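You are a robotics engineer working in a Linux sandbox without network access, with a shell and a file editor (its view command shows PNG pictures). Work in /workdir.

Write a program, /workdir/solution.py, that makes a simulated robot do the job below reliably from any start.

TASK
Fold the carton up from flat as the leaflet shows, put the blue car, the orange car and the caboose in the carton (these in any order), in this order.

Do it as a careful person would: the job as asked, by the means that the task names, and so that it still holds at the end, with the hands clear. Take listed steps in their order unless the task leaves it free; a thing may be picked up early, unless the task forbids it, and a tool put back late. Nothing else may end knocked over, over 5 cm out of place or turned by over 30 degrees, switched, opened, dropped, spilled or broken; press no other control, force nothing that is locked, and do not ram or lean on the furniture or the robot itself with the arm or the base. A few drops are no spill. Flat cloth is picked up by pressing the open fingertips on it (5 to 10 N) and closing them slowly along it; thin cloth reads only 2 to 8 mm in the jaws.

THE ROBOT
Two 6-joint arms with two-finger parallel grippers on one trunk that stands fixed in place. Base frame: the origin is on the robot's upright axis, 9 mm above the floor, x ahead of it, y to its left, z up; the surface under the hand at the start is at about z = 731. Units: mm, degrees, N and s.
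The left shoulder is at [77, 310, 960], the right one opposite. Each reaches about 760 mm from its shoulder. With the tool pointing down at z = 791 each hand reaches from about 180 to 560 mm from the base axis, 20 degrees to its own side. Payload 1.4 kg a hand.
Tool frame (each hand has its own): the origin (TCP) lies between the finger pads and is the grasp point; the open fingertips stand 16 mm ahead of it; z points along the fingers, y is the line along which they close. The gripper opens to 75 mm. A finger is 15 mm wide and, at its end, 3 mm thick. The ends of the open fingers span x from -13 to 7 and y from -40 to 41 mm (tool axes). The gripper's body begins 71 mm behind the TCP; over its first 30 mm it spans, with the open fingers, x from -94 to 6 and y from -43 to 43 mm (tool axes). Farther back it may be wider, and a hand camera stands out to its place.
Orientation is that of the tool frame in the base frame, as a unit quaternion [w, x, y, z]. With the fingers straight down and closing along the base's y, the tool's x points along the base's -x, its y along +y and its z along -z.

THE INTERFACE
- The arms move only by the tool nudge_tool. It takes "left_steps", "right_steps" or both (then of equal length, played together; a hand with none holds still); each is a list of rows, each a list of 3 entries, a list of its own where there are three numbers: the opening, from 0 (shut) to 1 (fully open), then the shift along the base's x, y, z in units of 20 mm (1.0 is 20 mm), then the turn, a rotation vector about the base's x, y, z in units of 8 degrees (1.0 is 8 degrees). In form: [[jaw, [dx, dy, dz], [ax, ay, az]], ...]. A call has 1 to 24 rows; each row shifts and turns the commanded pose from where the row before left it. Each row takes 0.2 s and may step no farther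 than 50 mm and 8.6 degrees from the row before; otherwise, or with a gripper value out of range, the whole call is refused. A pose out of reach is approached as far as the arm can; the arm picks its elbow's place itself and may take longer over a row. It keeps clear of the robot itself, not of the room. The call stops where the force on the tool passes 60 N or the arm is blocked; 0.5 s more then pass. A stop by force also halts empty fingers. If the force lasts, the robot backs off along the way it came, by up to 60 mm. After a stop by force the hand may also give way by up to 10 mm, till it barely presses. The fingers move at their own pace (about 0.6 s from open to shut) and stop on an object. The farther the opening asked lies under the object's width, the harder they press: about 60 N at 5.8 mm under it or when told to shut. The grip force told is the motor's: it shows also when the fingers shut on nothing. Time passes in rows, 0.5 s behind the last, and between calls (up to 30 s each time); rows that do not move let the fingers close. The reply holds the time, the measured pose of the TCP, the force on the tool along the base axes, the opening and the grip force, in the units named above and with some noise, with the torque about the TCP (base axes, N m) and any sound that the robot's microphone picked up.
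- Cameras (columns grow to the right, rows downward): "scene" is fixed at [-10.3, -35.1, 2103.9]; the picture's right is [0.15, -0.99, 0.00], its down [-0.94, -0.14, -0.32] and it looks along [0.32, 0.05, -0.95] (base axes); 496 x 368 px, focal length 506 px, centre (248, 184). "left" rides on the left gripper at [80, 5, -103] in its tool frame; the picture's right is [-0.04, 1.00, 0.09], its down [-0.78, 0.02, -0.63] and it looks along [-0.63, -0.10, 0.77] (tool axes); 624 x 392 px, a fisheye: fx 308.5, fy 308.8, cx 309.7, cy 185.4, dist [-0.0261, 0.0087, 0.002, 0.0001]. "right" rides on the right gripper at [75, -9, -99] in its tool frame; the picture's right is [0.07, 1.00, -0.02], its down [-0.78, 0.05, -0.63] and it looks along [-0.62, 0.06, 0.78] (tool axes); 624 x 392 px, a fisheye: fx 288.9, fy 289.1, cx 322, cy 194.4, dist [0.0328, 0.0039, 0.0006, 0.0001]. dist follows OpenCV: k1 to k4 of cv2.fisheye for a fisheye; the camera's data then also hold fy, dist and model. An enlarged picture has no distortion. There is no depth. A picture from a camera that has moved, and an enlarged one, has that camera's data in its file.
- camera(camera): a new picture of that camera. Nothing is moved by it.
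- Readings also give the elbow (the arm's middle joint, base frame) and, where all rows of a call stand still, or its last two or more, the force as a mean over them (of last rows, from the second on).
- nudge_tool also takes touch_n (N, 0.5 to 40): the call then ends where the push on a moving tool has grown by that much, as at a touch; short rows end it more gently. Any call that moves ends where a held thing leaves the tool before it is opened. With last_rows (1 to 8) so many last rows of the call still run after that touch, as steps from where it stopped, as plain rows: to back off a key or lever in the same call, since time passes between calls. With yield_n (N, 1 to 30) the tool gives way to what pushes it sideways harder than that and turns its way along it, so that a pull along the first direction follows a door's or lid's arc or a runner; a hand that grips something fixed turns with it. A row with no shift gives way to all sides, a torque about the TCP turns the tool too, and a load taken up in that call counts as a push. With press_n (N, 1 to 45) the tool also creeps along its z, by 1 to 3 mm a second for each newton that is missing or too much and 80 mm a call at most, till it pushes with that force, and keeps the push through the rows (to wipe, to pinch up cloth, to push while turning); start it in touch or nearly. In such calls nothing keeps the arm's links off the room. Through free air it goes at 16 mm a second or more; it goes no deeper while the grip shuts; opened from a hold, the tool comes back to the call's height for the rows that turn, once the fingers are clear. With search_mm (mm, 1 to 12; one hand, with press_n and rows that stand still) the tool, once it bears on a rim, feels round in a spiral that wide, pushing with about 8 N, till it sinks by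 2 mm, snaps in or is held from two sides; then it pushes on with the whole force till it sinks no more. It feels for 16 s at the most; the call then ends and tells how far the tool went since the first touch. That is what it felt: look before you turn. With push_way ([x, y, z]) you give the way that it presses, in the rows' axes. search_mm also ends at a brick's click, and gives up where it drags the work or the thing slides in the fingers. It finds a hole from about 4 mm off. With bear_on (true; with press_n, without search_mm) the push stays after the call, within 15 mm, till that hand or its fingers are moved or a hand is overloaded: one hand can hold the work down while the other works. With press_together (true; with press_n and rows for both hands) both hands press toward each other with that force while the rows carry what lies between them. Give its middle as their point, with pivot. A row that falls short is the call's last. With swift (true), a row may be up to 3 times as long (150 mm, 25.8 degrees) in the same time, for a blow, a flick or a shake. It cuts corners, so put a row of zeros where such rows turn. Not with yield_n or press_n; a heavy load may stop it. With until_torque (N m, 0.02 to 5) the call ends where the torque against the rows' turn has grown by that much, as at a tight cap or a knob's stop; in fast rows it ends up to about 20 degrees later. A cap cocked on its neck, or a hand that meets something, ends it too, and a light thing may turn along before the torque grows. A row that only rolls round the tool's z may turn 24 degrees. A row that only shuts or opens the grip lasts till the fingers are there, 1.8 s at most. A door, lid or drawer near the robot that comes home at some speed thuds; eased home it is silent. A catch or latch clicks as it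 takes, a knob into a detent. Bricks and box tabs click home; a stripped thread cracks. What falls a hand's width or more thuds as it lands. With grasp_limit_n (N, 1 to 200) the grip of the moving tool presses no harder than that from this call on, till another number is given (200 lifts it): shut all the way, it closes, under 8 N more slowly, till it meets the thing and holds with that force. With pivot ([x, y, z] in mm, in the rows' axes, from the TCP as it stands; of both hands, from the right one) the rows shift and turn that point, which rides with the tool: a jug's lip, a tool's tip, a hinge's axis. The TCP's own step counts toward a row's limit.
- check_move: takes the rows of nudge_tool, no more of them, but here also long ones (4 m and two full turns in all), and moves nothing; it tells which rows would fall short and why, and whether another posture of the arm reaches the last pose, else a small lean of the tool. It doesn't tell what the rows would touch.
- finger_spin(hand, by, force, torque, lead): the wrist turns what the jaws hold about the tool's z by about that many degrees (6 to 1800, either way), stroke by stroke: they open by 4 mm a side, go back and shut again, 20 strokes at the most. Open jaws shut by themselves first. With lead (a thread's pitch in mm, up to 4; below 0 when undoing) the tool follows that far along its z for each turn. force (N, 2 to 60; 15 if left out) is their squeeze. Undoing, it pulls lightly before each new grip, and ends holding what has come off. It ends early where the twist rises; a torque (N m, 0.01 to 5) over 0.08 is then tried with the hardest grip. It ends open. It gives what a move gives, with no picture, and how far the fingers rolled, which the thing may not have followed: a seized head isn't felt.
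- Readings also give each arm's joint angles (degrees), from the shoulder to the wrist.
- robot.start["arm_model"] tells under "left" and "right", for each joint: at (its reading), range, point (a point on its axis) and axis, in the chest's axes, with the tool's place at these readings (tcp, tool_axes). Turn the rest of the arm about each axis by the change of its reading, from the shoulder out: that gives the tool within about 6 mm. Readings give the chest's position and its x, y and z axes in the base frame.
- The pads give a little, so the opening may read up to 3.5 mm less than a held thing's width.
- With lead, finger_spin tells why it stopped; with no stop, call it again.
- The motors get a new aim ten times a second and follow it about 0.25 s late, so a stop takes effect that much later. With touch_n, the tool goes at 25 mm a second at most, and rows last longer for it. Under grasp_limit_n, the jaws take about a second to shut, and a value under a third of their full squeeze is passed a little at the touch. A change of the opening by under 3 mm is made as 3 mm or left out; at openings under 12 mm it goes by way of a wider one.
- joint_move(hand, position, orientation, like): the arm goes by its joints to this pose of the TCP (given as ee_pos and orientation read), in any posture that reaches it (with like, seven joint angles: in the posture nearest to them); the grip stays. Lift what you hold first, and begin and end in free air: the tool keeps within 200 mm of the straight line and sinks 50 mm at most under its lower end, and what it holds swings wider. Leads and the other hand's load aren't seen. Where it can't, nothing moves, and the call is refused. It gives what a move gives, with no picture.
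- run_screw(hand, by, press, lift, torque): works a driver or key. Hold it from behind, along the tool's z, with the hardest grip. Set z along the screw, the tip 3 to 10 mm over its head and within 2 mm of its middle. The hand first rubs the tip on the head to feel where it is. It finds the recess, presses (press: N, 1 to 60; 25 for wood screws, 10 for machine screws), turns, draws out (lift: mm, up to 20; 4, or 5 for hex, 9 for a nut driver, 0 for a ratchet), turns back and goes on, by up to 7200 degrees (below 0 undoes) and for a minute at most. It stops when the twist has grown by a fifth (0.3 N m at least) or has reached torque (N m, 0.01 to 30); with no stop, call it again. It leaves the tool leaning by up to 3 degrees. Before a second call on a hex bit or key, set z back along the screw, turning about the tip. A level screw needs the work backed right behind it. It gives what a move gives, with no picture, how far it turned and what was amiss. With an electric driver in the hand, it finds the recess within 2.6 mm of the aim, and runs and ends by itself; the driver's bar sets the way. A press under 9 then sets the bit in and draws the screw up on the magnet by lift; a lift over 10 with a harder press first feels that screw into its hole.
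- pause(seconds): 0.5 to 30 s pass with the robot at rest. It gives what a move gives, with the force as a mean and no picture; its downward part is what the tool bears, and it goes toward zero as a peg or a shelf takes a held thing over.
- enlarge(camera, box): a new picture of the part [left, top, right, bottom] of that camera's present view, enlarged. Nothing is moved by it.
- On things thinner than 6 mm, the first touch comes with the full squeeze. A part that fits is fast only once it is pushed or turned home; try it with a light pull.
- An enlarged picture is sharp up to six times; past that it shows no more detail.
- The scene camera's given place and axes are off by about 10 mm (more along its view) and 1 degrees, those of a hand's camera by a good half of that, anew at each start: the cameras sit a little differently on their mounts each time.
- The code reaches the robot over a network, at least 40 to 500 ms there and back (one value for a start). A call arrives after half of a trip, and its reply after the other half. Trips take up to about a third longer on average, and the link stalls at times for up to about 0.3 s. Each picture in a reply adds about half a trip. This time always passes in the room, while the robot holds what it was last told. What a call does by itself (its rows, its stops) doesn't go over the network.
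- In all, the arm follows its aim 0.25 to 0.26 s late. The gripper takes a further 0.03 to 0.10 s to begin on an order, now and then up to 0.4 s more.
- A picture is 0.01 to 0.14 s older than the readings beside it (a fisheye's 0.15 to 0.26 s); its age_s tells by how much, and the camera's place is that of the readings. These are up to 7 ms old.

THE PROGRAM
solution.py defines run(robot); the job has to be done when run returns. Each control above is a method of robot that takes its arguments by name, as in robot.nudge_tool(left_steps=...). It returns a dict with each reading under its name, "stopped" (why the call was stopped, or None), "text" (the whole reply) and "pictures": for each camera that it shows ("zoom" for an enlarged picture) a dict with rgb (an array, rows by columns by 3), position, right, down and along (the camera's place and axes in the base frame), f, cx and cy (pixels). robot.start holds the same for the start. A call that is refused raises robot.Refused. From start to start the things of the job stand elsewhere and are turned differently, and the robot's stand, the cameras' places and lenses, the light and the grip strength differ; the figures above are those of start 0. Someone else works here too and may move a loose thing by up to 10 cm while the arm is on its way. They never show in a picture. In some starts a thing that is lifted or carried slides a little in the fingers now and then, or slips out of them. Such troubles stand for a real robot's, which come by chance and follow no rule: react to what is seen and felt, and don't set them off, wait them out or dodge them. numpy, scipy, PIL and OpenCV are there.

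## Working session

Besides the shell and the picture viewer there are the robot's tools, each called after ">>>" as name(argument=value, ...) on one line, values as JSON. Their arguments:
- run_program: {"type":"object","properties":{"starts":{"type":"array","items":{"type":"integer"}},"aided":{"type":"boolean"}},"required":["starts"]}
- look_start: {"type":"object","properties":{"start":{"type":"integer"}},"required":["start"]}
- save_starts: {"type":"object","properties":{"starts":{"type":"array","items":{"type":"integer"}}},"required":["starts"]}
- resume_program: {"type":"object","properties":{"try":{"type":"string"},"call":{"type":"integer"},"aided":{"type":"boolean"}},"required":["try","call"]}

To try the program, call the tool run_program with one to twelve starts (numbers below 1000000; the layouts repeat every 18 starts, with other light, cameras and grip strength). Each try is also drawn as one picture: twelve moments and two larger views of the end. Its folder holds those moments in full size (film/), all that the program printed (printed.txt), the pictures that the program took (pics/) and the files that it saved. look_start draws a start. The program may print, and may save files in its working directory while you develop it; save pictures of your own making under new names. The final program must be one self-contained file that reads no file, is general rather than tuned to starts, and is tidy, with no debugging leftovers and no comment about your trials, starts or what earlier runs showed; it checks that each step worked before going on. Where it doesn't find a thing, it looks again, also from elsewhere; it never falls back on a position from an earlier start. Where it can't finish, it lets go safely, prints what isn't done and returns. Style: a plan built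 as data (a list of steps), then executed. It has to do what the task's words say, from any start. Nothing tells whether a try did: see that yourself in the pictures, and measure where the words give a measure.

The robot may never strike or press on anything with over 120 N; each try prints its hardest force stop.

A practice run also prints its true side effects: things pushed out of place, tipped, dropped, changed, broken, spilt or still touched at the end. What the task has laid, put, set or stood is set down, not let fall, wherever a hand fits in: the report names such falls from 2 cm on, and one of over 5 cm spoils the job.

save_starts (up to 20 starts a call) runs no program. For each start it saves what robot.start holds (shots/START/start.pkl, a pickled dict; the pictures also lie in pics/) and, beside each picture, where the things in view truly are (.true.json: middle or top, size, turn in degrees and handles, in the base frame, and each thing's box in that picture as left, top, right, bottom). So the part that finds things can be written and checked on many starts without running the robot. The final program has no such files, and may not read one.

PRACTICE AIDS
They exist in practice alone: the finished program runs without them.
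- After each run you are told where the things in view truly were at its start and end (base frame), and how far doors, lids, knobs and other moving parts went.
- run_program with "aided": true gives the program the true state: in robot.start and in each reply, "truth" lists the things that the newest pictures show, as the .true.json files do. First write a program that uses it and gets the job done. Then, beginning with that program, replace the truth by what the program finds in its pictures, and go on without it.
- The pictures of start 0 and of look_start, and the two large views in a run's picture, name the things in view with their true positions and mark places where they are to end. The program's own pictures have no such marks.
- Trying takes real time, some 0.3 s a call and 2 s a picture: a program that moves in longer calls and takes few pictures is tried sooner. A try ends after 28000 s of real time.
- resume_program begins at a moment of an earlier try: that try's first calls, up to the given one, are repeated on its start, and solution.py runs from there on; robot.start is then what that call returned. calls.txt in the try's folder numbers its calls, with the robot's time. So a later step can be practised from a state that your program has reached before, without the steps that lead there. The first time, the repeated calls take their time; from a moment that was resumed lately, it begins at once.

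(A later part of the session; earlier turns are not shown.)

>>> run_program(starts=[100,101,102,103,104,105])

```text
start 100: the program ran to its end; ended at 1390 s after 698 calls; force stops 0; side effects: none; picture: runs/103_start100/film.png
truly, at the start (base frame, mm): carton middle [409.0, 99.0, 746.0], turned -94.0 degrees; blue car middle [412.0, -186.0, 769.0], turned 160.0 degrees; carton inside top [413.0, 99.0, 748.0], turned -94.0 degrees; orange car middle [411.0, -261.0, 770.0], turned -21.0 degrees; caboose middle [518.0, 419.0, 772.0], turned 112.0 degrees; carton front wall middle [297.0, 108.0, 746.0], turned to 0.0 degrees (shut 90.0, open 0.0); carton right front ear middle [288.0, -37.0, 746.0], turned to 0.0 degrees (shut 90.0, open 0.0); stock box kit board middle [405.0, 97.0, 740.0], turned -91.0 degrees; carton left front ear middle [309.0, 252.0, 746.0], turned to 0.0 degrees (shut 90.0, open 0.0); carton right wall top middle [396.0, -76.0, 746.0], turned to 0.0 degrees (shut 90.0, open 0.0); carton right outer wall middle [398.0, -42.0, 746.0], turned to 0.0 degrees (shut 90.0, open 0.0); carton right inner wall middle [393.0, -109.0, 746.0], turned to 0.0 degrees (shut 90.0, open 0.0); carton left outer wall middle [420.0, 240.0, 746.0], turned to 0.0 degrees (shut 90.0, open 0.0); carton left wall top middle [422.0, 274.0, 746.0], turned to 0.0 degrees (shut 90.0, open 0.0); carton left inner wall middle [425.0, 307.0, 746.0], turned to 0.0 degrees (shut 90.0, open 0.0); carton back wall middle [521.0, 91.0, 746.0], turned to 0.0 degrees (shut 90.0, open 0.0)
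truly, at the end (base frame, mm): carton middle [396.0, -10.0, 746.0], turned -92.0 degrees; blue car middle [347.0, -8.0, 772.0], turned -91.0 degrees; orange car middle [392.0, -8.0, 773.0], turned 88.0 degrees; caboose middle [443.0, -14.0, 766.0], turned 88.0 degrees; carton right wall top middle [392.0, -118.0, 807.0], turned to 91.3 degrees (shut 90.0, open 0.0); carton left wall top middle [401.0, 98.0, 807.0], turned to 93.7 degrees (shut 90.0, open 0.0); carton right front ear middle [347.0, -116.0, 776.0], turned to 89.7 degrees (shut 90.0, open 0.0); carton right outer wall middle [392.0, -121.0, 777.0], turned to 89.5 degrees (shut 90.0, open 0.0); carton left outer wall middle [401.0, 101.0, 777.0], turned to 89.6 degrees (shut 90.0, open 0.0); carton right inner wall middle [392.0, -114.0, 777.0], turned to 88.0 degrees (shut 90.0, open 0.0); carton left inner wall middle [401.0, 94.0, 777.0], turned to 85.6 degrees (shut 90.0, open 0.0); stock box kit board middle [406.0, 97.0, 740.0], turned -91.0 degrees; carton front wall middle [315.0, -7.0, 777.0], turned to 89.6 degrees (shut 90.0, open 0.0); carton back wall middle [478.0, -13.0, 777.0], turned to 89.2 degrees (shut 90.0, open 0.0)
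truly, parts that move: carton front wall turns from 90 (shut) to 0 (open) degrees: 0 at the start, 0 to 94.4 on the way, 89.6 at the end; carton right front ear turns from 90 (shut) to 0 (open) degrees: 0 at the start, -6.7 to 90 on the way, 89.7 at the end; carton left front ear turns from 90 (shut) to 0 (open) degrees: 0 at the start, -6.7 to 91.7 on the way, 89.7 at the end; carton right wall top turns from 90 (shut) to 0 (open) degrees: 0 at the start, 0 to 99.8 on the way, 91.3 at the end; carton right outer wall turns from 90 (shut) to 0 (open) degrees: 0 at the start, 0 to 90.4 on the way, 89.5 at the end; carton right inner wall turns from 90 (shut) to 0 (open) degrees: 0 at the start, -1.7 to 111.1 on the way, 88 at the end; carton left outer wall turns from 90 (shut) to 0 (open) degrees: 0 at the start, 0 to 90.4 on the way, 89.6 at the end; carton left wall top turns from 90 (shut) to 0 (open) degrees: 0 at the start, 0 to 99.7 on the way, 93.7 at the end
While trying to put the cars in the carton: the caboose isn't in the fingers

start 101: the program ran to its end; ended at 1813 s after 935 calls; force stops 1, the hardest at 62 N; side effects: none; picture: runs/103_start101/film.png
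truly, at the start (base frame, mm): carton middle [429.0, -65.0, 742.0], turned -114.0 degrees; blue car middle [286.0, -329.0, 765.0], turned 141.0 degrees; carton inside top [433.0, -66.0, 744.0], turned -114.0 degrees; orange car middle [293.0, -425.0, 766.0], turned -13.0 degrees; caboose middle [520.0, 222.0, 768.0], turned -26.0 degrees; carton right inner wall middle [343.0, -254.0, 742.0], turned to 0.0 degrees (shut 90.0, open 0.0); carton right wall top middle [357.0, -224.0, 742.0], turned to 0.0 degrees (shut 90.0, open 0.0); carton right outer wall middle [371.0, -193.0, 742.0], turned to 0.0 degrees (shut 90.0, open 0.0); carton right front ear middle [269.0, -150.0, 742.0], turned to 0.0 degrees (shut 90.0, open 0.0); carton right back ear middle [470.0, -242.0, 742.0], turned to 0.0 degrees (shut 90.0, open 0.0); carton front wall middle [327.0, -18.0, 742.0], turned to 0.0 degrees (shut 90.0, open 0.0); stock box kit board middle [433.0, -65.0, 736.0], turned -122.0 degrees; carton back wall middle [531.0, -111.0, 742.0], turned to 0.0 degrees (shut 90.0, open 0.0); carton left front ear middle [388.0, 113.0, 742.0], turned to 0.0 degrees (shut 90.0, open 0.0); carton left inner wall middle [516.0, 125.0, 742.0], turned to 0.0 degrees (shut 90.0, open 0.0); carton left wall top middle [502.0, 95.0, 742.0], turned to 0.0 degrees (shut 90.0, open 0.0)
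truly, at the end (base frame, mm): carton middle [413.0, -35.0, 742.0], turned -95.0 degrees; blue car middle [464.0, -39.0, 768.0], turned -94.0 degrees; carton inside top [417.0, -35.0, 744.0], turned -95.0 degrees; orange car middle [358.0, -29.0, 769.0], turned 86.0 degrees; caboose middle [412.0, -41.0, 771.0], turned -95.0 degrees; carton right wall top middle [404.0, -142.0, 803.0], turned to 90.8 degrees (shut 90.0, open 0.0); carton right front ear middle [360.0, -139.0, 772.0], turned to 89.7 degrees (shut 90.0, open 0.0); carton right outer wall middle [404.0, -146.0, 773.0], turned to 89.5 degrees (shut 90.0, open 0.0); carton right inner wall middle [405.0, -138.0, 773.0], turned to 88.5 degrees (shut 90.0, open 0.0); carton left wall top middle [422.0, 72.0, 803.0], turned to 90.1 degrees (shut 90.0, open 0.0); carton left outer wall middle [422.0, 76.0, 773.0], turned to 89.5 degrees (shut 90.0, open 0.0); carton left inner wall middle [422.0, 69.0, 773.0], turned to 89.2 degrees (shut 90.0, open 0.0); carton front wall middle [332.0, -28.0, 773.0], turned to 89.7 degrees (shut 90.0, open 0.0); stock box kit board middle [432.0, -65.0, 736.0], turned -122.0 degrees; carton back wall middle [495.0, -42.0, 773.0], turned to 89.3 degrees (shut 90.0, open 0.0)
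truly, parts that move: carton right inner wall turns from 90 (shut) to 0 (open) degrees: 0 at the start, -2.8 to 108.1 on the way, 88.5 at the end; carton right wall top turns from 90 (shut) to 0 (open) degrees: 0 at the start, 0 to 100 on the way, 90.8 at the end; carton right outer wall turns from 90 (shut) to 0 (open) degrees: 0 at the start, 0 to 90.4 on the way, 89.5 at the end; carton right front ear turns from 90 (shut) to 0 (open) degrees: 0 at the start, -2.8 to 90 on the way, 89.7 at the end; carton right back ear turns from 90 (shut) to 0 (open) degrees: 0 at the start, -1.1 to 90 on the way, 89.7 at the end; carton front wall turns from 90 (shut) to 0 (open) degrees: 0 at the start, 0 to 97.2 on the way, 89.7 at the end; carton back wall turns from 90 (shut) to 0 (open) degrees: 0 at the start, 0 to 96.8 on the way, 89.3 at the end; carton left front ear turns from 90 (shut) to 0 (open) degrees: 0 at the start, -2.8 to 108.8 on the way, 89.7 at the end
While trying to roll the side walls over till their tabs click: the carton isn't where it was
While trying to roll the side walls over till their tabs click: stopped in row 13 (right hand): the force on the tool passed its limit at 62 N (the readings are from after the stop); the commanded pose is now the measured one

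start 102: the program ran to its end; ended at 1644 s after 685 calls; force stops 0; side effects: none; picture: runs/103_start102/film.png
truly, at the start (base frame, mm): carton middle [446.0, 56.0, 745.0], turned -69.0 degrees; blue car middle [500.0, -239.0, 768.0], turned -26.0 degrees; carton inside top [450.0, 57.0, 746.0], turned -69.0 degrees; orange car middle [494.0, -351.0, 765.0], turned 140.0 degrees; caboose middle [427.0, 392.0, 770.0], turned 67.0 degrees; carton left front ear middle [291.0, 151.0, 745.0], turned to -0.0 degrees (shut 90.0, open 0.0); carton left outer wall middle [395.0, 188.0, 745.0], turned to -0.0 degrees (shut 90.0, open 0.0); carton front wall middle [341.0, 15.0, 745.0], turned to -0.0 degrees (shut 90.0, open 0.0); carton left wall top middle [383.0, 219.0, 745.0], turned to 0.0 degrees (shut 90.0, open 0.0); carton left inner wall middle [371.0, 250.0, 745.0], turned to 0.0 degrees (shut 90.0, open 0.0); stock box kit board middle [441.0, 53.0, 739.0], turned -82.0 degrees; carton left back ear middle [498.0, 230.0, 745.0], turned to 0.0 degrees (shut 90.0, open 0.0); carton back wall middle [551.0, 96.0, 745.0], turned to -0.0 degrees (shut 90.0, open 0.0); caboose first wheelset middle [407.0, 344.0, 749.0], turned to 0.1 degrees (shut 0.0, open 360.0); carton right front ear middle [394.0, -119.0, 745.0], turned to -0.0 degrees (shut 90.0, open 0.0); carton right outer wall middle [497.0, -77.0, 745.0], turned to -0.0 degrees (shut 90.0, open 0.0)
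truly, at the end (base frame, mm): carton middle [383.0, 51.0, 745.0], turned -82.0 degrees; blue car middle [332.0, 42.0, 771.0], turned 98.0 degrees; carton inside top [387.0, 52.0, 746.0], turned -82.0 degrees; orange car middle [378.0, 55.0, 772.0], turned -81.0 degrees; caboose middle [431.0, 55.0, 773.0], turned -81.0 degrees; carton left wall top middle [368.0, 158.0, 806.0], turned to 91.3 degrees (shut 90.0, open 0.0); carton left outer wall middle [367.0, 161.0, 775.0], turned to 89.5 degrees (shut 90.0, open 0.0); carton left inner wall middle [368.0, 154.0, 775.0], turned to 88.0 degrees (shut 90.0, open 0.0); carton right front ear middle [355.0, -62.0, 774.0], turned to 89.7 degrees (shut 90.0, open 0.0); carton right wall top middle [399.0, -56.0, 806.0], turned to 90.8 degrees (shut 90.0, open 0.0); carton front wall middle [302.0, 39.0, 775.0], turned to 89.4 degrees (shut 90.0, open 0.0); carton right outer wall middle [399.0, -59.0, 775.0], turned to 89.5 degrees (shut 90.0, open 0.0); carton right inner wall middle [398.0, -52.0, 775.0], turned to 88.5 degrees (shut 90.0, open 0.0); carton back wall middle [464.0, 63.0, 775.0], turned to 89.2 degrees (shut 90.0, open 0.0); stock box kit board middle [441.0, 54.0, 739.0], turned -82.0 degrees
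truly, parts that move: carton left front ear turns from 90 (shut) to 0 (open) degrees: -0 at the start, -5.7 to 92.9 on the way, 89.7 at the end; carton left outer wall turns from 90 (shut) to 0 (open) degrees: -0 at the start, -0 to 90.4 on the way, 89.5 at the end; carton front wall turns from 90 (shut) to 0 (open) degrees: -0 at the start, -0 to 104.1 on the way, 89.4 at the end; carton left wall top turns from 90 (shut) to 0 (open) degrees: 0 at the start, 0 to 99.4 on the way, 91.3 at the end; carton left inner wall turns from 90 (shut) to 0 (open) degrees: 0 at the start, -2 to 114.8 on the way, 88 at the end; carton left back ear turns from 90 (shut) to 0 (open) degrees: 0 at the start, -1.1 to 103.4 on the way, 89.7 at the end; carton back wall turns from 90 (shut) to 0 (open) degrees: -0 at the start, -0 to 100.8 on the way, 89.2 at the end; caboose first wheelset turns from 0 (shut) to 360 (open) degrees: 0.1 at the start, 0.1 to 10.5 on the way, 10.5 at the end

start 103: the program ran to its end; ended at 1358 s after 657 calls; force stops 0; side effects: none; picture: runs/103_start103/film.png
truly, at the start (base frame, mm): carton middle [459.0, 112.0, 752.0], turned -98.0 degrees; blue car middle [526.0, -154.0, 775.0], turned 5.0 degrees; carton inside top [463.0, 112.0, 754.0], turned -98.0 degrees; orange car middle [497.0, -239.0, 776.0], turned 0.0 degrees; caboose middle [529.0, 404.0, 778.0], turned -22.0 degrees; carton left front ear middle [369.0, 271.0, 752.0], turned to 0.0 degrees (shut 90.0, open 0.0); carton right front ear middle [330.0, -16.0, 752.0], turned to 0.0 degrees (shut 90.0, open 0.0); carton front wall middle [348.0, 128.0, 752.0], turned to 0.0 degrees (shut 90.0, open 0.0); carton right inner wall middle [431.0,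 -94.0, 752.0], turned to 0.0 degrees (shut 90.0, open 0.0); carton right wall top middle [435.0, -61.0, 752.0], turned to 0.0 degrees (shut 90.0, open 0.0); carton right outer wall middle [440.0, -28.0, 752.0], turned to 0.0 degrees (shut 90.0, open 0.0); carton left outer wall middle [479.0, 253.0, 752.0], turned to 0.0 degrees (shut 90.0, open 0.0); carton left wall top middle [483.0, 286.0, 752.0], turned to 0.0 degrees (shut 90.0, open 0.0); stock box kit board middle [460.0, 118.0, 746.0], turned -81.0 degrees; carton left inner wall middle [488.0, 319.0, 752.0], turned to 0.0 degrees (shut 90.0, open 0.0); carton right back ear middle [549.0, -46.0, 752.0], turned to 0.0 degrees (shut 90.0, open 0.0)
truly, at the end (base frame, mm): carton middle [385.0, 121.0, 752.0], turned -86.0 degrees; blue car middle [331.0, 122.0, 778.0], turned 95.0 degrees; carton inside top [389.0, 122.0, 754.0], turned -86.0 degrees; orange car middle [378.0, 112.0, 779.0], turned 94.0 degrees; caboose middle [432.0, 124.0, 781.0], turned -86.0 degrees; carton left wall top middle [378.0, 229.0, 813.0], turned to 90.6 degrees (shut 90.0, open 0.0); carton left outer wall middle [378.0, 232.0, 783.0], turned to 89.5 degrees (shut 90.0, open 0.0); carton left inner wall middle [378.0, 225.0, 783.0], turned to 88.7 degrees (shut 90.0, open 0.0); carton front wall middle [304.0, 116.0, 783.0], turned to 89.3 degrees (shut 90.0, open 0.0); carton back wall middle [467.0, 127.0, 783.0], turned to 89.3 degrees (shut 90.0, open 0.0); stock box kit board middle [460.0, 118.0, 746.0], turned -81.0 degrees; carton right wall top middle [393.0, 14.0, 813.0], turned to 91.4 degrees (shut 90.0, open 0.0); carton right inner wall middle [392.0, 18.0, 783.0], turned to 87.9 degrees (shut 90.0, open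 0.0); carton right outer wall middle [393.0, 11.0, 783.0], turned to 89.5 degrees (shut 90.0, open 0.0)
truly, parts that move: carton left front ear turns from 90 (shut) to 0 (open) degrees: 0 at the start, -4.8 to 109.1 on the way, 89.7 at the end; carton right front ear turns from 90 (shut) to 0 (open) degrees: 0 at the start, -4.8 to 105.8 on the way, 89.7 at the end; carton front wall turns from 90 (shut) to 0 (open) degrees: 0 at the start, 0 to 105.2 on the way, 89.3 at the end; carton right inner wall turns from 90 (shut) to 0 (open) degrees: 0 at the start, -2.8 to 108.5 on the way, 87.9 at the end; carton right wall top turns from 90 (shut) to 0 (open) degrees: 0 at the start, 0 to 99.8 on the way, 91.4 at the end; carton right outer wall turns from 90 (shut) to 0 (open) degrees: 0 at the start, 0 to 90.4 on the way, 89.5 at the end; carton left outer wall turns from 90 (shut) to 0 (open) degrees: 0 at the start, 0 to 90.4 on the way, 89.5 at the end; carton left wall top turns from 90 (shut) to 0 (open) degrees: 0 at the start, 0 to 99.5 on the way, 90.6 at the end
While trying to put the cars in the carton: the caboose isn't in the fingers

start 104: the program ran to its end; ended at 1308 s after 695 calls; force stops 0; side effects: none; picture: runs/103_start104/film.png
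truly, at the start (base frame, mm): carton middle [480.0, 43.0, 748.0], turned -100.0 degrees; blue car middle [553.0, -226.0, 771.0], turned 177.0 degrees; carton inside top [484.0, 42.0, 750.0], turned -100.0 degrees; orange car middle [507.0, -318.0, 772.0], turned 153.0 degrees; caboose middle [387.0, 307.0, 774.0], turned -97.0 degrees; carton front wall middle [370.0, 62.0, 748.0], turned to 0.0 degrees (shut 90.0, open 0.0); carton left front ear middle [396.0, 204.0, 748.0], turned to 0.0 degrees (shut 90.0, open 0.0); carton right front ear middle [346.0, -81.0, 748.0], turned to 0.0 degrees (shut 90.0, open 0.0); carton right inner wall middle [444.0, -163.0, 748.0], turned to 0.0 degrees (shut 90.0, open 0.0); carton right wall top middle [450.0, -130.0, 748.0], turned to 0.0 degrees (shut 90.0, open 0.0); stock box kit board middle [481.0, 47.0, 742.0], turned -84.0 degrees; carton right outer wall middle [456.0, -97.0, 748.0], turned to 0.0 degrees (shut 90.0, open 0.0); carton left outer wall middle [505.0, 182.0, 748.0], turned to 0.0 degrees (shut 90.0, open 0.0); carton left wall top middle [511.0, 215.0, 748.0], turned to 0.0 degrees (shut 90.0, open 0.0); carton left inner wall middle [516.0, 248.0, 748.0], turned to 0.0 degrees (shut 90.0, open 0.0); carton right back ear middle [564.0, -119.0, 748.0], turned to 0.0 degrees (shut 90.0, open 0.0)
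truly, at the end (base frame, mm): carton middle [415.0, 38.0, 748.0], turned -89.0 degrees; blue car middle [365.0, 37.0, 774.0], turned -88.0 degrees; carton inside top [419.0, 38.0, 750.0], turned -89.0 degrees; orange car middle [412.0, 45.0, 775.0], turned -88.0 degrees; caboose middle [463.0, 35.0, 777.0], turned 91.0 degrees; carton left wall top middle [412.0, 146.0, 809.0], turned to 91.0 degrees (shut 90.0, open 0.0); carton left outer wall middle [412.0, 149.0, 779.0], turned to 89.5 degrees (shut 90.0, open 0.0); carton left inner wall middle [412.0, 142.0, 779.0], turned to 88.3 degrees (shut 90.0, open 0.0); carton right wall top middle [417.0, -69.0, 809.0], turned to 93.6 degrees (shut 90.0, open 0.0); carton right outer wall middle [417.0, -73.0, 779.0], turned to 89.6 degrees (shut 90.0, open 0.0); carton right inner wall middle [417.0, -66.0, 779.0], turned to 85.7 degrees (shut 90.0, open 0.0); carton front wall middle [333.0, 36.0, 779.0], turned to 89.3 degrees (shut 90.0, open 0.0); carton back wall middle [497.0, 40.0, 779.0], turned to 89.0 degrees (shut 90.0, open 0.0); stock box kit board middle [482.0, 46.0, 742.0], turned -84.0 degrees
truly, parts that move: carton front wall turns from 90 (shut) to 0 (open) degrees: 0 at the start, 0 to 102.3 on the way, 89.3 at the end; carton left front ear turns from 90 (shut) to 0 (open) degrees: 0 at the start, -5.3 to 132.1 on the way, 89.7 at the end; carton right front ear turns from 90 (shut) to 0 (open) degrees: 0 at the start, -5.3 to 90 on the way, 89.7 at the end; carton right inner wall turns from 90 (shut) to 0 (open) degrees: 0 at the start, -1.8 to 112 on the way, 85.7 at the end; carton right wall top turns from 90 (shut) to 0 (open) degrees: 0 at the start, 0 to 99.9 on the way, 93.6 at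 the end; carton right outer wall turns from 90 (shut) to 0 (open) degrees: 0 at the start, 0 to 90.4 on the way, 89.6 at the end; carton left outer wall turns from 90 (shut) to 0 (open) degrees: 0 at the start, 0 to 90.4 on the way, 89.5 at the end; carton left wall top turns from 90 (shut) to 0 (open) degrees: 0 at the start, 0 to 99.2 on the way, 91 at the end

start 105: the program ran to its end; ended at 1247 s after 636 calls; force stops 0; side effects: none; picture: runs/103_start105/film.png
truly, at the start (base frame, mm): carton middle [479.0, -78.0, 745.0], turned -93.0 degrees; blue car middle [450.0, -373.0, 768.0], turned -20.0 degrees; carton inside top [483.0, -78.0, 747.0], turned -93.0 degrees; orange car middle [482.0, -456.0, 769.0], turned 177.0 degrees; caboose middle [616.0, 163.0, 771.0], turned 96.0 degrees; carton right front ear middle [361.0, -216.0, 745.0], turned to 0.0 degrees (shut 90.0, open 0.0); carton right wall top middle [470.0, -253.0, 745.0], turned to 0.0 degrees (shut 90.0, open 0.0); carton right inner wall middle [468.0, -286.0, 745.0], turned to 0.0 degrees (shut 90.0, open 0.0); carton right outer wall middle [471.0, -219.0, 745.0], turned to 0.0 degrees (shut 90.0, open 0.0); carton front wall middle [367.0, -72.0, 745.0], turned to 0.0 degrees (shut 90.0, open 0.0); blue car third wheelset middle [486.0, -386.0, 749.0], turned to 0.0 degrees (shut 0.0, open 360.0); stock box kit board middle [482.0, -79.0, 739.0], turned -99.0 degrees; carton right back ear middle [582.0, -228.0, 745.0], turned to 0.0 degrees (shut 90.0, open 0.0); carton back wall middle [591.0, -83.0, 745.0], turned to 0.0 degrees (shut 90.0, open 0.0); carton left front ear middle [375.0, 72.0, 745.0], turned to 0.0 degrees (shut 90.0, open 0.0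); carton left inner wall middle [489.0, 131.0, 745.0], turned to 0.0 degrees (shut 90.0, open 0.0)
truly, at the end (base frame, mm): carton middle [419.0, -24.0, 745.0], turned -97.0 degrees; blue car middle [470.0, -33.0, 771.0], turned 83.0 degrees; carton inside top [423.0, -24.0, 747.0], turned -97.0 degrees; orange car middle [366.0, -19.0, 772.0], turned -97.0 degrees; caboose middle [416.0, -32.0, 774.0], turned 82.0 degrees; carton right wall top middle [406.0, -131.0, 806.0], turned to 92.1 degrees (shut 90.0, open 0.0); carton right outer wall middle [406.0, -134.0, 776.0], turned to 89.6 degrees (shut 90.0, open 0.0); carton right inner wall middle [407.0, -127.0, 776.0], turned to 87.3 degrees (shut 90.0, open 0.0); carton left wall top middle [432.0, 83.0, 806.0], turned to 91.4 degrees (shut 90.0, open 0.0); carton left outer wall middle [432.0, 86.0, 776.0], turned to 89.5 degrees (shut 90.0, open 0.0); carton left inner wall middle [431.0, 79.0, 776.0], turned to 87.9 degrees (shut 90.0, open 0.0); carton front wall middle [337.0, -14.0, 776.0], turned to 89.2 degrees (shut 90.0, open 0.0); stock box kit board middle [482.0, -79.0, 739.0], turned -99.0 degrees; carton back wall middle [500.0, -34.0, 776.0], turned to 89.6 degrees (shut 90.0, open 0.0)
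truly, parts that move: carton right front ear turns from 90 (shut) to 0 (open) degrees: 0 at the start, -6 to 90 on the way, 89.7 at the end; carton right wall top turns from 90 (shut) to 0 (open) degrees: 0 at the start, 0 to 99.9 on the way, 92.1 at the end; carton right inner wall turns from 90 (shut) to 0 (open) degrees: 0 at the start, -2.5 to 111.3 on the way, 87.3 at the end; carton right outer wall turns from 90 (shut) to 0 (open) degrees: 0 at the start, 0 to 90.4 on the way, 89.6 at the end; carton front wall turns from 90 (shut) to 0 (open) degrees: 0 at the start, 0 to 104 on the way, 89.2 at the end; blue car third wheelset turns from 0 (shut) to 360 (open) degrees: 0 at the start, 0 to 0 on the way, 0 at the end; carton right back ear turns from 90 (shut) to 0 (open) degrees: 0 at the start, -3.7 to 90 on the way, 89.7 at the end; carton back wall turns from 90 (shut) to 0 (open) degrees: 0 at the start, 0 to 102.3 on the way, 89.6 at the end
```

View /workdir/runs/103_start100/film.png

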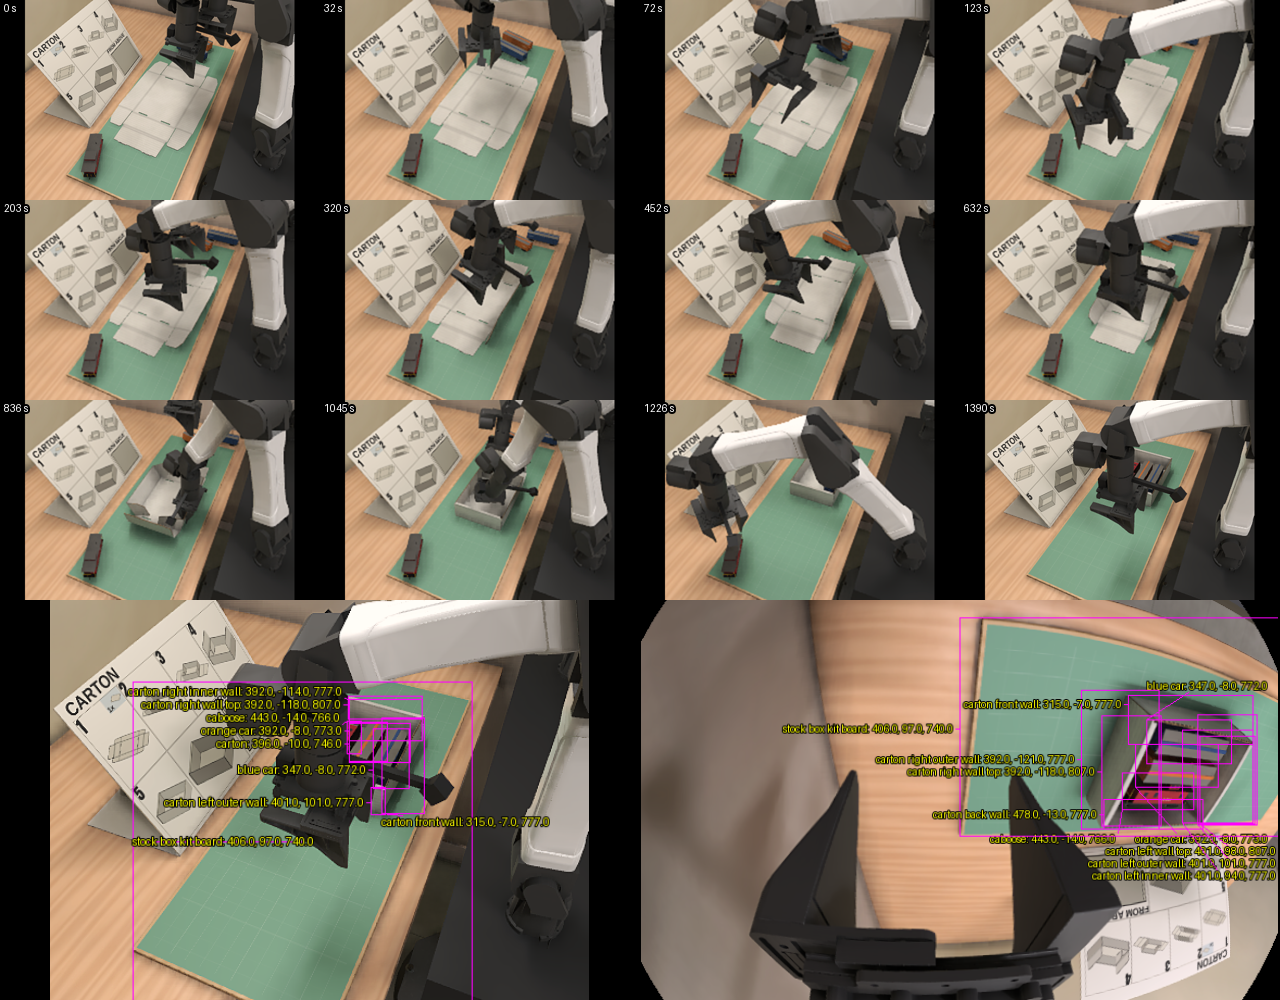

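```bash
cd /workdir; cat src/75_packing.py; ls runs/103_start100; tail -75 runs/103_start100/calls.txt | cut -c1-220
```

```text
# ---------------------------------------------------------------- packing

CAR_GRIP = 14.0
CARRY_HEIGHT = 88.0
LET_GO = 7.0


def waist(name, car):
    """Where the middle between the fingertips belongs on a car, in its own frame, and its width there."""
    foot, model = -car.size[2] / 2, MODELS[name]
    if car.roll:
        return vec(0, -np.sign(car.roll) * WHEELS / 2, foot + 11), car.size[1] - WHEELS
    return vec(0, 0, foot + model.eaves * car.size[0] / model.size[0] - 14), car.size[1]


def finger_backs(name, car, height, opening):
    """Points on the outside of both fingers, so high over the car's foot, when they are open by so much more than its width."""
    middle, width = waist(name, car)
    thickness = np.interp(height - car.size[2] / 2 - middle[2], (0, 22, 60), (3, 7, 23))
    return carry(car.pose, middle + np.outer((1, -1), ((width + opening) / 2 + thickness) * Y))


class Packer:
    """Puts the cars into the carton side by side, along its length."""

    def __init__(self, rig, space, mover, eyes, folder):
        self.rig, self.space, self.mover, self.eyes, self.folder = rig, space, mover, eyes, folder
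        self.set_down = set()

    def lane(self, name, x, yaw):
        """The car as it would stand in the carton, so far behind the middle."""
        car = self.space.cars[name]
        return car._replace(pose=self.space.carton @ level_pose(x, 0, CARD + car.size[2] / 2, yaw))

    def berths(self, name):
        """Places for a car that leave the fingers room: by a wall while more cars are to come, else in the widest gap."""
        space, found = self.space, []
        neighbours = [space.cars[other] for other in space.packed() if other != name]
        for side, yaw in product((1, -1), (90, -90)):
            options = []
            for x in range(0, 56):
                placed = self.lane(name, side * x, yaw)
                outline = footprint(placed._replace(size=placed.size + 12))
                high, low = (np.vstack([outline, finger_backs(name, placed, *at)]) for at in ((WALL_HEIGHT - 4, 0), (44, LET_GO)))
                by_wall = INSIDE[0] - np.abs(within(space.carton, high)[:, 0]).max()
                room = min([by_wall] + [beside(other, outline if other.roll else low).min() for other in neighbours])
                waste = by_wall if len(neighbours) < len(MODELS) - 1 else -room
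                options.append(Option(waste + 5 * max(0, -room), None, None, placed.pose))
            found.append(best(options))
        return [berth.choice for berth in found if berth.cost < best(found).cost + 2]

    def sidings(self, name):
        """Places for a car across its own end of the board, clear of the carton and of the other cars; the farthest first."""
        space, car = self.space, self.space.cars[name]
        side = np.sign(within(space.board, car.pose[:3, 3])[1])
        taken = np.vstack([space.card(), *BEAM_TILES, *map(footprint, space.without([name]).cars.values())])
        poses = [space.board @ level_pose(x, side * (BOARD_HALF[1] + beyond), car.size[2] / 2 - BOARD_THICKNESS * (beyond > 0), yaw)
                 for beyond, x, yaw in product((40, -30, -85), (-90, 0, 90, 115), (0, 180)) if beyond > 0 or x <= 90]
        return [pose for pose in poses if beside(Car(pose, car.size + (30, 50, 0)), taken).min() > 0]

    def grips(self, name):
        """The jaws close across the car's middle; each option also tells how the car then sits in the hand."""
        space, car, options = self.space, self.space.cars[name], []
        middle, width = waist(name, car)
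        for hand, yaw, lean, tilt, spare in product(self.rig.hands, (0, 180), range(-30, 31, 10), (0, 10, -10, 20, -20), (30, 20, 12)):
            square = turn(Y, lean) @ downward(yaw)
            grip = way(car.pose, middle, turn(X, tilt) @ square, min(width + spare, FULL_JAW))
            load = car._replace(pose=np.linalg.inv(way(np.eye(4), middle, square, 0).pose))
            hover = shifted(grip, car.pose[:3, :3] @ turn(X, tilt) @ (62 * Z))
            lifted = shifted(grip, CARRY_HEIGHT * Z)._replace(jaw=0)
            reaches_across = hand.side * within(space.board, car.pose[:3, 3])[1] < -200
            cost = abs(lean) / 4 + abs(tilt) + (30 - spare) / 2 + 30 * reaches_across
            options.append(Option(cost, hand, [hover, grip, lifted], load))
        return space.without([name]).rank(options, space.standing(), enough=10)

    def transfer(self, name, berths):
        """The best way down into one of the berths, the earlier the better, with a grip that allows it and room for the idle hand."""
        space, options = self.space, []
        for grip, (rank, berth) in product(self.grips(name), enumerate(berths)):
            low = Way(berth @ np.linalg.inv(grip.choice.pose), 0)
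            off_wall = -np.clip(within(space.carton, berth[:3, 3])[0] / 8, -6, 6) * space.carton[:3, 0]
            ways = [shifted(low, rise * Z + off_wall) for rise in (CARRY_HEIGHT, 22)] + [low]
            options.append(Option(grip.cost + rank, grip.hand, ways, grip))
        roomy = (option for option in space.without([name, *space.packed()]).rank(options)
                 if len(space.rests(self.rig.other(option.hand), swept(option.hand, option.choice.ways + option.ways))) > 2)
        return best(list(islice(roomy, 1)))

    def prospects(self, name):
        """How hard a car is to pack; while the carton is empty and easy to move, how hard the hardest car is."""
        cars = self.space.cars
        if self.space.packed():
            return [self.transfer(name, self.berths(name)) if name in cars else NO_EFFORT]
        each = [self.transfer(other, [self.lane(other, 0, yaw).pose for yaw in (90, -90)]) for other in cars if self.grips(other)]
        return [max(each, key=cost_of, default=NO_EFFORT)]

    def urgency(self, name):
        """A car that has fallen into the carton comes first, then one on its side, which needs a berth by a wall."""
        return 2 * (name in self.space.packed()) + (name in self.space.cars and self.space.cars[name].roll != 0)

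    def holds_car(self, hand, name):
        return bool(hand.load) and abs(hand.width - waist(name, hand.load)[1]) < 14

    def pick_up(self, name, grip, later):
        """Takes the car as the hand sees it from right above; gives the waypoints that would put it back."""
        rig, hand = self.rig, grip.hand
        self.mover.travel(hand, grip.ways + later)
        correction = self.eyes.apparent_car(hand, name).pose @ np.linalg.inv(self.space.cars[name].pose)
        hover, low, lifted = (w._replace(pose=correction @ w.pose) for w in grip.ways)
        rig.settle(hand, hover)
        rig.move(hand, low, low, step=8, touch_n=25)
        rig.settle(hand, low)
        DBG('at car', hand, self.space.cars[name].pose, 0, low)
        rig.move(hand, low, *[low._replace(jaw=0)] * 8, grasp_limit_n=CAR_GRIP)
        DBG('grip', hand, self.space.cars[name].pose, 0, low)
        hand.load = grip.choice
        del self.space.cars[name]
        return [lifted, *(shifted(low, rise * Z)._replace(jaw=0) for rise in (22, 0))]

    def release(self, name, hand):
        """Notes that the hand no longer has the car, which is taken to lie under it."""
        pose, size = hand.pose @ hand.load.pose, hand.load.size
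        self.space.cars[name] = hand.load._replace(pose=level_pose(*pose[:2, 3], self.space.carton[2, 3] + CARD + size[2] / 2, yaw_of(pose)))
        hand.load = None

    def put_down(self, name, hand, above, near, low):
        """Lowers the car till its wheels bear and opens the jaws a little; a dip frees a roof's edge that clings to a pad."""
        try:
            if not self.holds_car(hand, name):
                raise Trouble("the %s isn't in the fingers" % name)
            self.rig.move(hand, near, shifted(low, 10 * Z), step=8)
            DBG('near', hand, self.space.carton, 0, low)
            self.rig.move(hand, *[shifted(low, -3 * Z)] * 2, step=4)
            DBG('low', hand, self.space.carton, 0, low)
        finally:
            self.release(name, hand)
        free = hand.goal._replace(jaw=hand.width + LET_GO)
        self.rig.move(hand, *[shifted(free, rise * Z) for rise in (0, 0, -3, -6, -9, -9, 30)], above._replace(jaw=free.jaw), step=10)
        DBG('up', hand, self.space.carton, 0, above)

    def move_car(self, name, places, arrive):
        """Carries a car to one of the places that a function gives for it; if that fails, it goes back."""
        self.eyes.locate_car(name)
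        descent = self.transfer(name, places(name))
        hand, way_back = descent.hand, self.pick_up(name, descent.choice, descent.ways)
        try:
            if self.holds_car(hand, name):
                self.rig.move(hand, way_back[0], step=12)
            if self.holds_car(hand, name):
                descent = arrive(descent)
        except Trouble:
            with suppress(Trouble):
                self.mover.travel(hand, way_back)
            self.put_down(name, hand, *way_back)
            raise
        self.put_down(name, hand, *descent.ways)

    def pack(self, name):
        self.set_down.discard(name)
        self.move_car(name, self.berths, self.folder.arrive)
        self.set_down.add(name)

    def set_aside(self, name):
        self.move_car(name, self.sidings, lambda descent: self.mover.travel(descent.hand, descent.ways) or descent)

    def hindrance(self):
        """The car that most keeps the carton from sliding to a good place, if there is one and it can go elsewhere."""
        def cost_without(*names):
            return min(map(cost_of, Moves(self.rig, self.space.without(names)).places()), default=np.inf)

        movable = [name for name in self.space.without(self.space.packed()).cars if self.sidings(name)]
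        name = min(movable, key=cost_without, default=None)
        return name if name and cost_without(name) < cost_without() - 1 else None


calls.txt
film
film.png
pics
printed.txt
solution.py
624 1267.9 s camera
625 1268.2 s check_move
626 1269.6 s nudge_tool
627 1270.9 s nudge_tool
628 1271.0 s camera
629 1272.3 s check_move
630 1277.8 s nudge_tool
631 1279.0 s nudge_tool
632 1280.3 s nudge_tool
633 1280.4 s camera
634 1281.6 s nudge_tool
635 1282.7 s nudge_tool
636 1283.8 s nudge_tool
637 1287.1 s nudge_tool
638 1288.2 s nudge_tool
639 1289.2 s nudge_tool
640 1290.2 s nudge_tool
641 1295.3 s nudge_tool
642 1297.8 s nudge_tool
643 1297.9 s check_move
644 1301.0 s nudge_tool
645 1302.2 s nudge_tool
646 1302.4 s camera
647 1303.7 s nudge_tool
648 1306.5 s nudge_tool
649 1308.2 s nudge_tool
650 1313.1 s nudge_tool
651 1313.4 s check_move
652 1317.3 s nudge_tool
653 1317.6 s check_move
654 1318.4 s nudge_tool
655 1318.6 s camera
656 1319.9 s nudge_tool
657 1320.1 s camera
658 1324.5 s check_move
659 1327.6 s nudge_tool
660 1328.8 s nudge_tool
661 1329.0 s camera
662 1329.2 s check_move
663 1330.7 s nudge_tool
664 1331.9 s nudge_tool
665 1332.1 s camera
666 1333.6 s check_move
667 1335.9 s nudge_tool
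668 1336.0 s check_move
669 1338.9 s nudge_tool
670 1340.1 s nudge_tool
671 1340.3 s camera
672 1341.5 s nudge_tool
673 1342.5 s nudge_tool
674 1345.8 s nudge_tool
675 1346.8 s nudge_tool
676 1351.5 s nudge_tool
677 1353.8 s nudge_tool
678 1353.9 s check_move
679 1357.8 s nudge_tool
680 1359.0 s nudge_tool
681 1359.2 s camera
682 1360.5 s nudge_tool
683 1363.3 s nudge_tool
684 1365.0 s nudge_tool
685 1369.2 s nudge_tool
686 1369.5 s check_move
687 1373.6 s nudge_tool
688 1373.8 s check_move
689 1376.4 s nudge_tool
690 1376.8 s check_move
691 1379.6 s nudge_tool
692 1379.8 s camera
693 1381.1 s nudge_tool
694 1381.3 s camera
695 1384.4 s check_move
696 1387.0 s nudge_tool
697 1387.2 s check_move
698 1389.9 s nudge_tool
```

```bash
cd /workdir && sed -n 585,625p runs/103_start100/calls.txt | tr '\n' ';'; echo; ls runs/103_start100/pics | grep png | tail -24 | tr '\n' ' '; echo; sed -n 540,600p runs/103_start103/calls.txt | tr '\n' ';'; echo; ls runs/103_start103/pics | grep png | tail -24 | tr '\n' ' '; cat tools/mont.py; cat dev/dbg.py | head -120
```

```text
585 1211.2 s nudge_tool;586 1211.3 s camera;587 1211.6 s check_move;588 1214.6 s nudge_tool;589 1215.9 s nudge_tool;590 1216.0 s camera;591 1217.3 s check_move;592 1220.0 s nudge_tool;593 1220.2 s check_move;594 1225.6 s nudge_tool;595 1227.5 s nudge_tool;596 1228.7 s nudge_tool;597 1228.9 s camera;598 1230.1 s nudge_tool;599 1231.1 s nudge_tool;600 1234.4 s nudge_tool;601 1235.5 s nudge_tool;602 1239.8 s nudge_tool;603 1243.0 s nudge_tool;604 1243.2 s check_move;605 1244.0 s nudge_tool;606 1244.3 s check_move;607 1249.4 s nudge_tool;608 1249.7 s check_move;609 1252.3 s nudge_tool;610 1252.5 s camera;611 1253.8 s nudge_tool;612 1254.0 s camera;613 1255.8 s check_move;614 1258.6 s nudge_tool;615 1259.9 s nudge_tool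;616 1260.0 s camera;617 1260.3 s check_move;618 1261.7 s nudge_tool;619 1263.0 s nudge_tool;620 1263.2 s camera;621 1264.7 s check_move;622 1266.5 s nudge_tool;623 1267.8 s nudge_tool;624 1267.9 s camera;625 1268.2 s check_move;
608_right.png 615_right.png 622_right.png 634_left.png 636_right.png 640_left.png 644_left.png 652_left.png 665_left.png 667_right.png 671_left.png 675_left.png 679_left.png 683_left.png 688_left.png 702_left.png 711_left.png 713_right.png 717_right.png 721_right.png 727_right.png 738_right.png 749_left.png 751_right.png 
540 1160.4 s nudge_tool;541 1160.6 s check_move;542 1165.3 s nudge_tool;543 1166.6 s nudge_tool;544 1166.8 s camera;545 1168.2 s nudge_tool;546 1171.0 s nudge_tool;547 1172.7 s nudge_tool;548 1177.0 s nudge_tool;549 1177.4 s check_move;550 1179.9 s nudge_tool;551 1180.3 s check_move;552 1184.8 s nudge_tool;553 1185.0 s camera;554 1186.4 s nudge_tool;555 1186.6 s camera;556 1188.7 s check_move;557 1191.0 s nudge_tool;558 1192.3 s nudge_tool;559 1192.5 s camera;560 1192.8 s check_move;561 1197.2 s nudge_tool;562 1198.5 s nudge_tool;563 1198.7 s camera;564 1200.1 s check_move;565 1203.2 s nudge_tool;566 1203.5 s check_move;567 1205.8 s nudge_tool;568 1207.1 s nudge_tool;569 1207.3 s camera;570 1208.6 s nudge_tool;571 1209.7 s nudge_tool;572 1213.1 s nudge_tool;573 1214.2 s nudge_tool;574 1218.7 s nudge_tool;575 1221.2 s nudge_tool;576 1221.6 s check_move;577 1222.6 s nudge_tool;578 1223.0 s check_move;579 1226.1 s nudge_tool;580 1226.4 s check_move;581 1230.4 s nudge_tool;582 1230.6 s camera;583 1232.0 s nudge_tool;584 1232.1 s camera;585 1234.2 s check_move;586 1236.5 s nudge_tool;587 1237.8 s nudge_tool;588 1238.1 s camera;589 1238.4 s check_move;590 1241.7 s nudge_tool;591 1243.0 s nudge_tool;592 1243.2 s camera;593 1246.1 s nudge_tool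;594 1246.3 s check_move;595 1251.0 s nudge_tool;596 1252.3 s nudge_tool;597 1252.5 s camera;598 1253.8 s nudge_tool;599 1255.0 s nudge_tool;600 1256.1 s nudge_tool;
574_right.png 579_right.png 583_right.png 590_right.png 600_right.png 609_left.png 611_right.png 616_left.png 620_left.png 626_left.png 639_left.png 641_right.png 645_left.png 649_left.png 654_left.png 668_left.png 677_left.png 679_right.png 683_right.png 687_right.png 691_right.png 700_right.png 710_left.png 712_right.png import sys
from PIL import Image, ImageDraw
def mont(files,out,cols=2,scale=1.0,label=True):
    ims=[Image.open(f).convert('RGB') for f in files]
    w=int(max(i.width for i in ims)*scale);h=int(max(i.height for i in ims)*scale)
    rows=(len(ims)+cols-1)//cols
    M=Image.new('RGB',(w*cols,h*rows))
    for k,i in enumerate(ims):
        i=i.resize((int(i.width*scale),int(i.height*scale)),Image.LANCZOS)
        if label: ImageDraw.Draw(i).text((3,3),'/'.join(files[k].split('/')[-3:]),fill=(255,255,0))
        M.paste(i,((k%cols)*w,(k//cols)*h))
    M.save(out)
if __name__=='__main__':
    mont(sys.argv[4:],sys.argv[1],int(sys.argv[2]),float(sys.argv[3]))
import pickle,time,zlib
np.set_printoptions(suppress=True,precision=1,linewidth=200)
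class Spy:
    def __init__(s,r): s.r=r; s.start=r.start; s.Refused=r.Refused; s.T={}; s.n=0; s.note(r.start); s.seen=set(); s.pics=[]; s.t=0
    def note(s,r):
        for t in r.get('truth',[]): s.T[t['name']]=t
        s.t=r.get('time_s',0) or getattr(s,'t',0)
    def __getattr__(s,k):
        def f(**kw):
            r=getattr(s.r,k)(**kw); s.note(r); s.n+=1
            if k=='nudge_tool':
                for l in r['text'].split('\n'):
                    if not l.startswith(('time_s','head pan','stops so far','left_','right_','chest','left joints allow','right joints allow','hardest')): print('  !',s.n,l[:170])
            if k=='check_move' and 'fall short' in r['text']:
                G['short']=G.get('short',0)+1
                if G['short'] in (1,2,9,30): print('  !',s.n,'CHECK',len(list(kw.values())[0]),list(kw)[0][0],r['text'][-420:].replace('\n',' '))
            if k=='nudge_tool': G['short']=0
            if k in('camera','enlarge') and 'space' in G:
                rig,space=G['rig'],G['space']
                pickle.dump(dict(n=s.n,cam=kw['camera'],pic=list(r['pictures'].values())[0],T=s.T,shift=G['shift'],hands=[(h.errors,h.reading,h.width,h.jaw) for h in rig.hands],casts=[h.cast for h in rig.hands],cars={k:tuple(v) for k,v in space.cars.items()},loads=[h.load and tuple(h.load) for h in rig.hands],
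                    carton=space.carton,board=space.board,folds={tuple(k):v for k,v in space.folds.items()},tag=G.get('tag')),open('view_%03d.pkl'%s.n,'wb'))
            return r
        return f
G={}
def tpose(t,top=0): return level_pose(*t['centre'][:2],t['foot_top_z'][top],t['yaw']+90)
def tfolds(T=None):
    T=T or G['spy'].T; g=lambda n:T.get('carton '+n,{}).get('now',0); S={1:'left ',-1:'right '}; F={-1:'front ',1:'back '}
    f={p:g(F[p.x]+'wall') for p in WALLS}; f.update({p:g(S[p.y]+F[p.x]+'ear') for p in EARS}); f.update({p:g(S[p.y]+'outer wall') for p in OUTERS})
    f.update({p:g(S[p.y]+'wall top')+g(S[p.y]+'inner wall') for p in INNERS}); return f
def angles():
    T=G['spy'].T; c=T.get('carton')
    now={''.join(w[0] for w in n.split()[1:]):round(t['now'],1 if 'inner' in n or 'top' in n else None) for n,t in sorted(T.items()) if n.startswith('carton') and 'now' in t}
    if c: now['c']=(*map(int,c['centre']),int(c['yaw']))
    ang=' '.join('%s=%s'%(k,v) for k,v in now.items() if v!=G.get('now',{}).get(k,0)); G['now']=now
    return ang
_P=print
def print(*a): open('log.txt','a').write(' '.join(map(str,a))+'\n')
def DBG(tag,hand,frame,inner,goal=None):
    R=frame[:3,:3].T@hand.pose[:3,:3]
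    p=within(frame,carry(hand.pose,pad(R,hand.width,inner)))
    if goal is not None: p=frame[:3,:3].T@(hand.pose[:3,3]-goal.pose[:3,3])
    if 'hook' in G and tag[0]=='w': G['hook']()
    print(G['spy'].n,tag,hand.name[0],p,'w%.0f g%.0f'%(hand.width,hand.squeeze),'F',(frame[:3,:3].T@hand.force).round().astype(int),'H%.0f'%G['rig'].other(hand).force[2],angles())
def SPLIT(w,n=0): k=G.get('split',99) if not n or G.get('split',99)==99 else n; return [(a,min(len(w),a+k)) for a in range(0,len(w),k)]
def zoom(rig,P,mm=150):
    v=G['scene']; u=v.project(P); h=mm*v.focal[0]/norm(P-v.pose[:3,3])
    rig.robot.enlarge(camera='scene',box=[max(0,u[0]-h*1.35),max(0,u[1]-h),min(496,u[0]+h*1.35),min(368,u[1]+h)])
def tcars(space):
    T=G['spy'].T; d=G['shift']
    for n in('blue car','orange car','caboose'):
        if n in T: space.cars[n]=Car(d@level_pose(*T[n]['centre'],T[n]['yaw']),vec(*T[n]['size']))
def tcarton(space):
    p=G['shift']@tpose(G['spy'].T['carton']); p[2,3]=space.carton[2,3]; space.carton=p
def save(job):
    rig,space=job.rig,job.space
    pickle.dump(dict(n=G['spy'].n,T=G['spy'].T,hands=[(h.errors,h.command,h.jaw) for h in rig.hands],casts=[h.cast for h in rig.hands],cars={k:tuple(v) for k,v in space.cars.items()},
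      deeds={tuple(k):[d.__name__ for d in v] for k,v in job.folder.deeds.items()},clicked=[tuple(p) for p in job.folder.clicked],set_down=job.packer.set_down,carton=space.carton,board=space.board,folds={tuple(k):v for k,v in space.folds.items()},shift=G['shift']),open('state_%d.pkl'%G['spy'].n,'wb'))
def carerr(n,c,rel=None):
    t=G['spy'].T.get(n)
    if not t or 'shift' not in G: return n[:2]+'?'
    tp=G['shift']@level_pose(*t['centre'],t['yaw'])
    if rel is not None: tp=rel@tp
    return '%s[%s y%d r%d L%+d]'%(n[:2],I(within(tp,c.pose[:3,3])),(yaw_of(c.pose)-yaw_of(tp)+90)%180-90,c.roll,c.size[0]-t['size'][0])
def boot(robot,state=None):
    G['spy']=spy=Spy(robot); job=Job(spy); rig,space,eyes=job.rig,job.space,job.eyes; G['t0']=time.time(); G['job']=job
    lo,lc,fc=eyes.look_over,eyes.locate_car,eyes.find_cars
    def look():
        G['tag']='look'; lo(); G['tag']=None; save(job); tf=tfolds(); t=ttrue(); angles()
        print(spy.n,'t%.0f r%.0f c%.0f'%(spy.t,time.time()-G['t0'],time.process_time()),'LOOK',I(tf.values()),'err',I([space.folds[k]-tf[k] for k in tf]),'|',I(change_between(t,space.carton)[[0,1,5]]),
          *['%s(%s t%d)%s'%(n[:2],I(within(tpose(spy.T['carton']),vec(*spy.T[n]['centre']))),spy.T[n]['tilt'],carerr(n,space.cars[n],space.carton@np.linalg.inv(t))[2:]) for n in space.packed()])
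        for n,c in space.cars.items():
            if n not in space.packed() and n in spy.T and norm((c.pose[:3,3]-carry(G['shift'],vec(*spy.T[n]['centre'])))[:2])>14: print('! off',carerr(n,c).replace('[','(').replace(']',')'))
    def locate(n):
        tag=G.get('tag'); G['tag']='car'; lc(n); G['tag']=tag; print(spy.n,'located',carerr(n,space.cars[n]))
    def find(ns):
        if 'shift' not in G:
            d=change_between(tpose(spy.T['carton']),space.carton); G['shift']=space.carton@np.linalg.inv(tpose(spy.T['carton'])); G['rig'],G['space']=rig,space
            print('carton',d,'board',change_between(tpose(spy.T['stock box kit board'],1),space.board)-d)
        tag=G.get('tag'); G['tag']='cars'; fc(ns); G['tag']=tag; print(spy.n,'found',*[carerr(n,c) for n,c in space.cars.items()])
    eyes.look_over,eyes.locate_car,eyes.find_cars=look,locate,find
    if state:
        s=min(map(pickle.loads,state),key=lambda s:norm(s['hands'][0][1][:3,3]-rig.left.reading[:3,3])); spy.T={**s['T'],**spy.T}; spy.n+=s['n']; space.carton,space.board,G['shift']=s['carton'],s['board'],s['shift']; space.folds={Panel(*k):v for k,v in s['folds'].items()}
        eyes.folds_seen=dict(space.folds); G['rig'],G['space']=rig,space
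        for h,v in zip(rig.hands,s['hands']): h.errors,h.command,h.jaw=v; h.goal=h.here
        if 'casts' in s:
            for h,c in zip(rig.hands,s['casts']): h.cast=c
            space.cars={k:Car(*v) for k,v in s['cars'].items()}; job.folder.clicked={Panel(*p) for p in s['clicked']}; job.packer.set_down=s['set_down']
            job.folder.deeds={p:[getattr(job.folder,d) for d in s.get('deeds',{}).get(tuple(p),['press_home']*(p in job.folder.clicked))] for p in INNERS}
        else:
            tcars(space); job.folder.clicked={p for p in INNERS if space.folds[p]>ROLLED}
            for h in rig.hands:
                v=eyes.lenses[h]; v.pose=h.camera_pose(v); v.take_white(carry(space.carton,vec(*product(range(-50,51,10),range(-70,71,10),[CARD])))); h.cast=v.cast
    else:
        eyes.survey(); save(job)
    return job
def I(v): return ' '.join('%d'%round(x) for x in v)
def ttrue():
    p=G['shift']@tpose(G['spy'].T['carton']); p[2,3]=G['space'].carton[2,3]; return p
def DBG2(m,hand):
    tip=hand.pose[:3,3]; print(G['spy'].n,'hover %s sh%.2f'%(hand.name[0],m.share()),within(m.carton,tip+m.slips[0][:3])-within(G['space'].carton,tip),m.slips[0][3:])
def DBG3(cs,score,due,new,old):
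    n=[k for k,m in MODELS.items() if m is cs.model][0]
    if G.get('tag')!='look' or score<.35*due: print(G['spy'].n,'follow',carerr(n,new),'%.2f of %.0f'%(score/due,due),I(within(old.pose,new.pose[:3,3])))
def DBG4(m,k):
    if k>1 or m.share()<.85: print(G['spy'].n,'match %d sh%.2f'%(k,m.share()))
def DBG5(job,part,efforts):
    print('==',part if isinstance(part,str) else ' '.join(map(str,part)),'%.0f'%efforts[part],'sb%d'%job.setbacks[part])
    if sum(job.setbacks.values())>G.get('most',7): raise Trouble('dev stop')
    G['split']=G.get('splits',{}).get(getattr(part,'kind',0),99)
```

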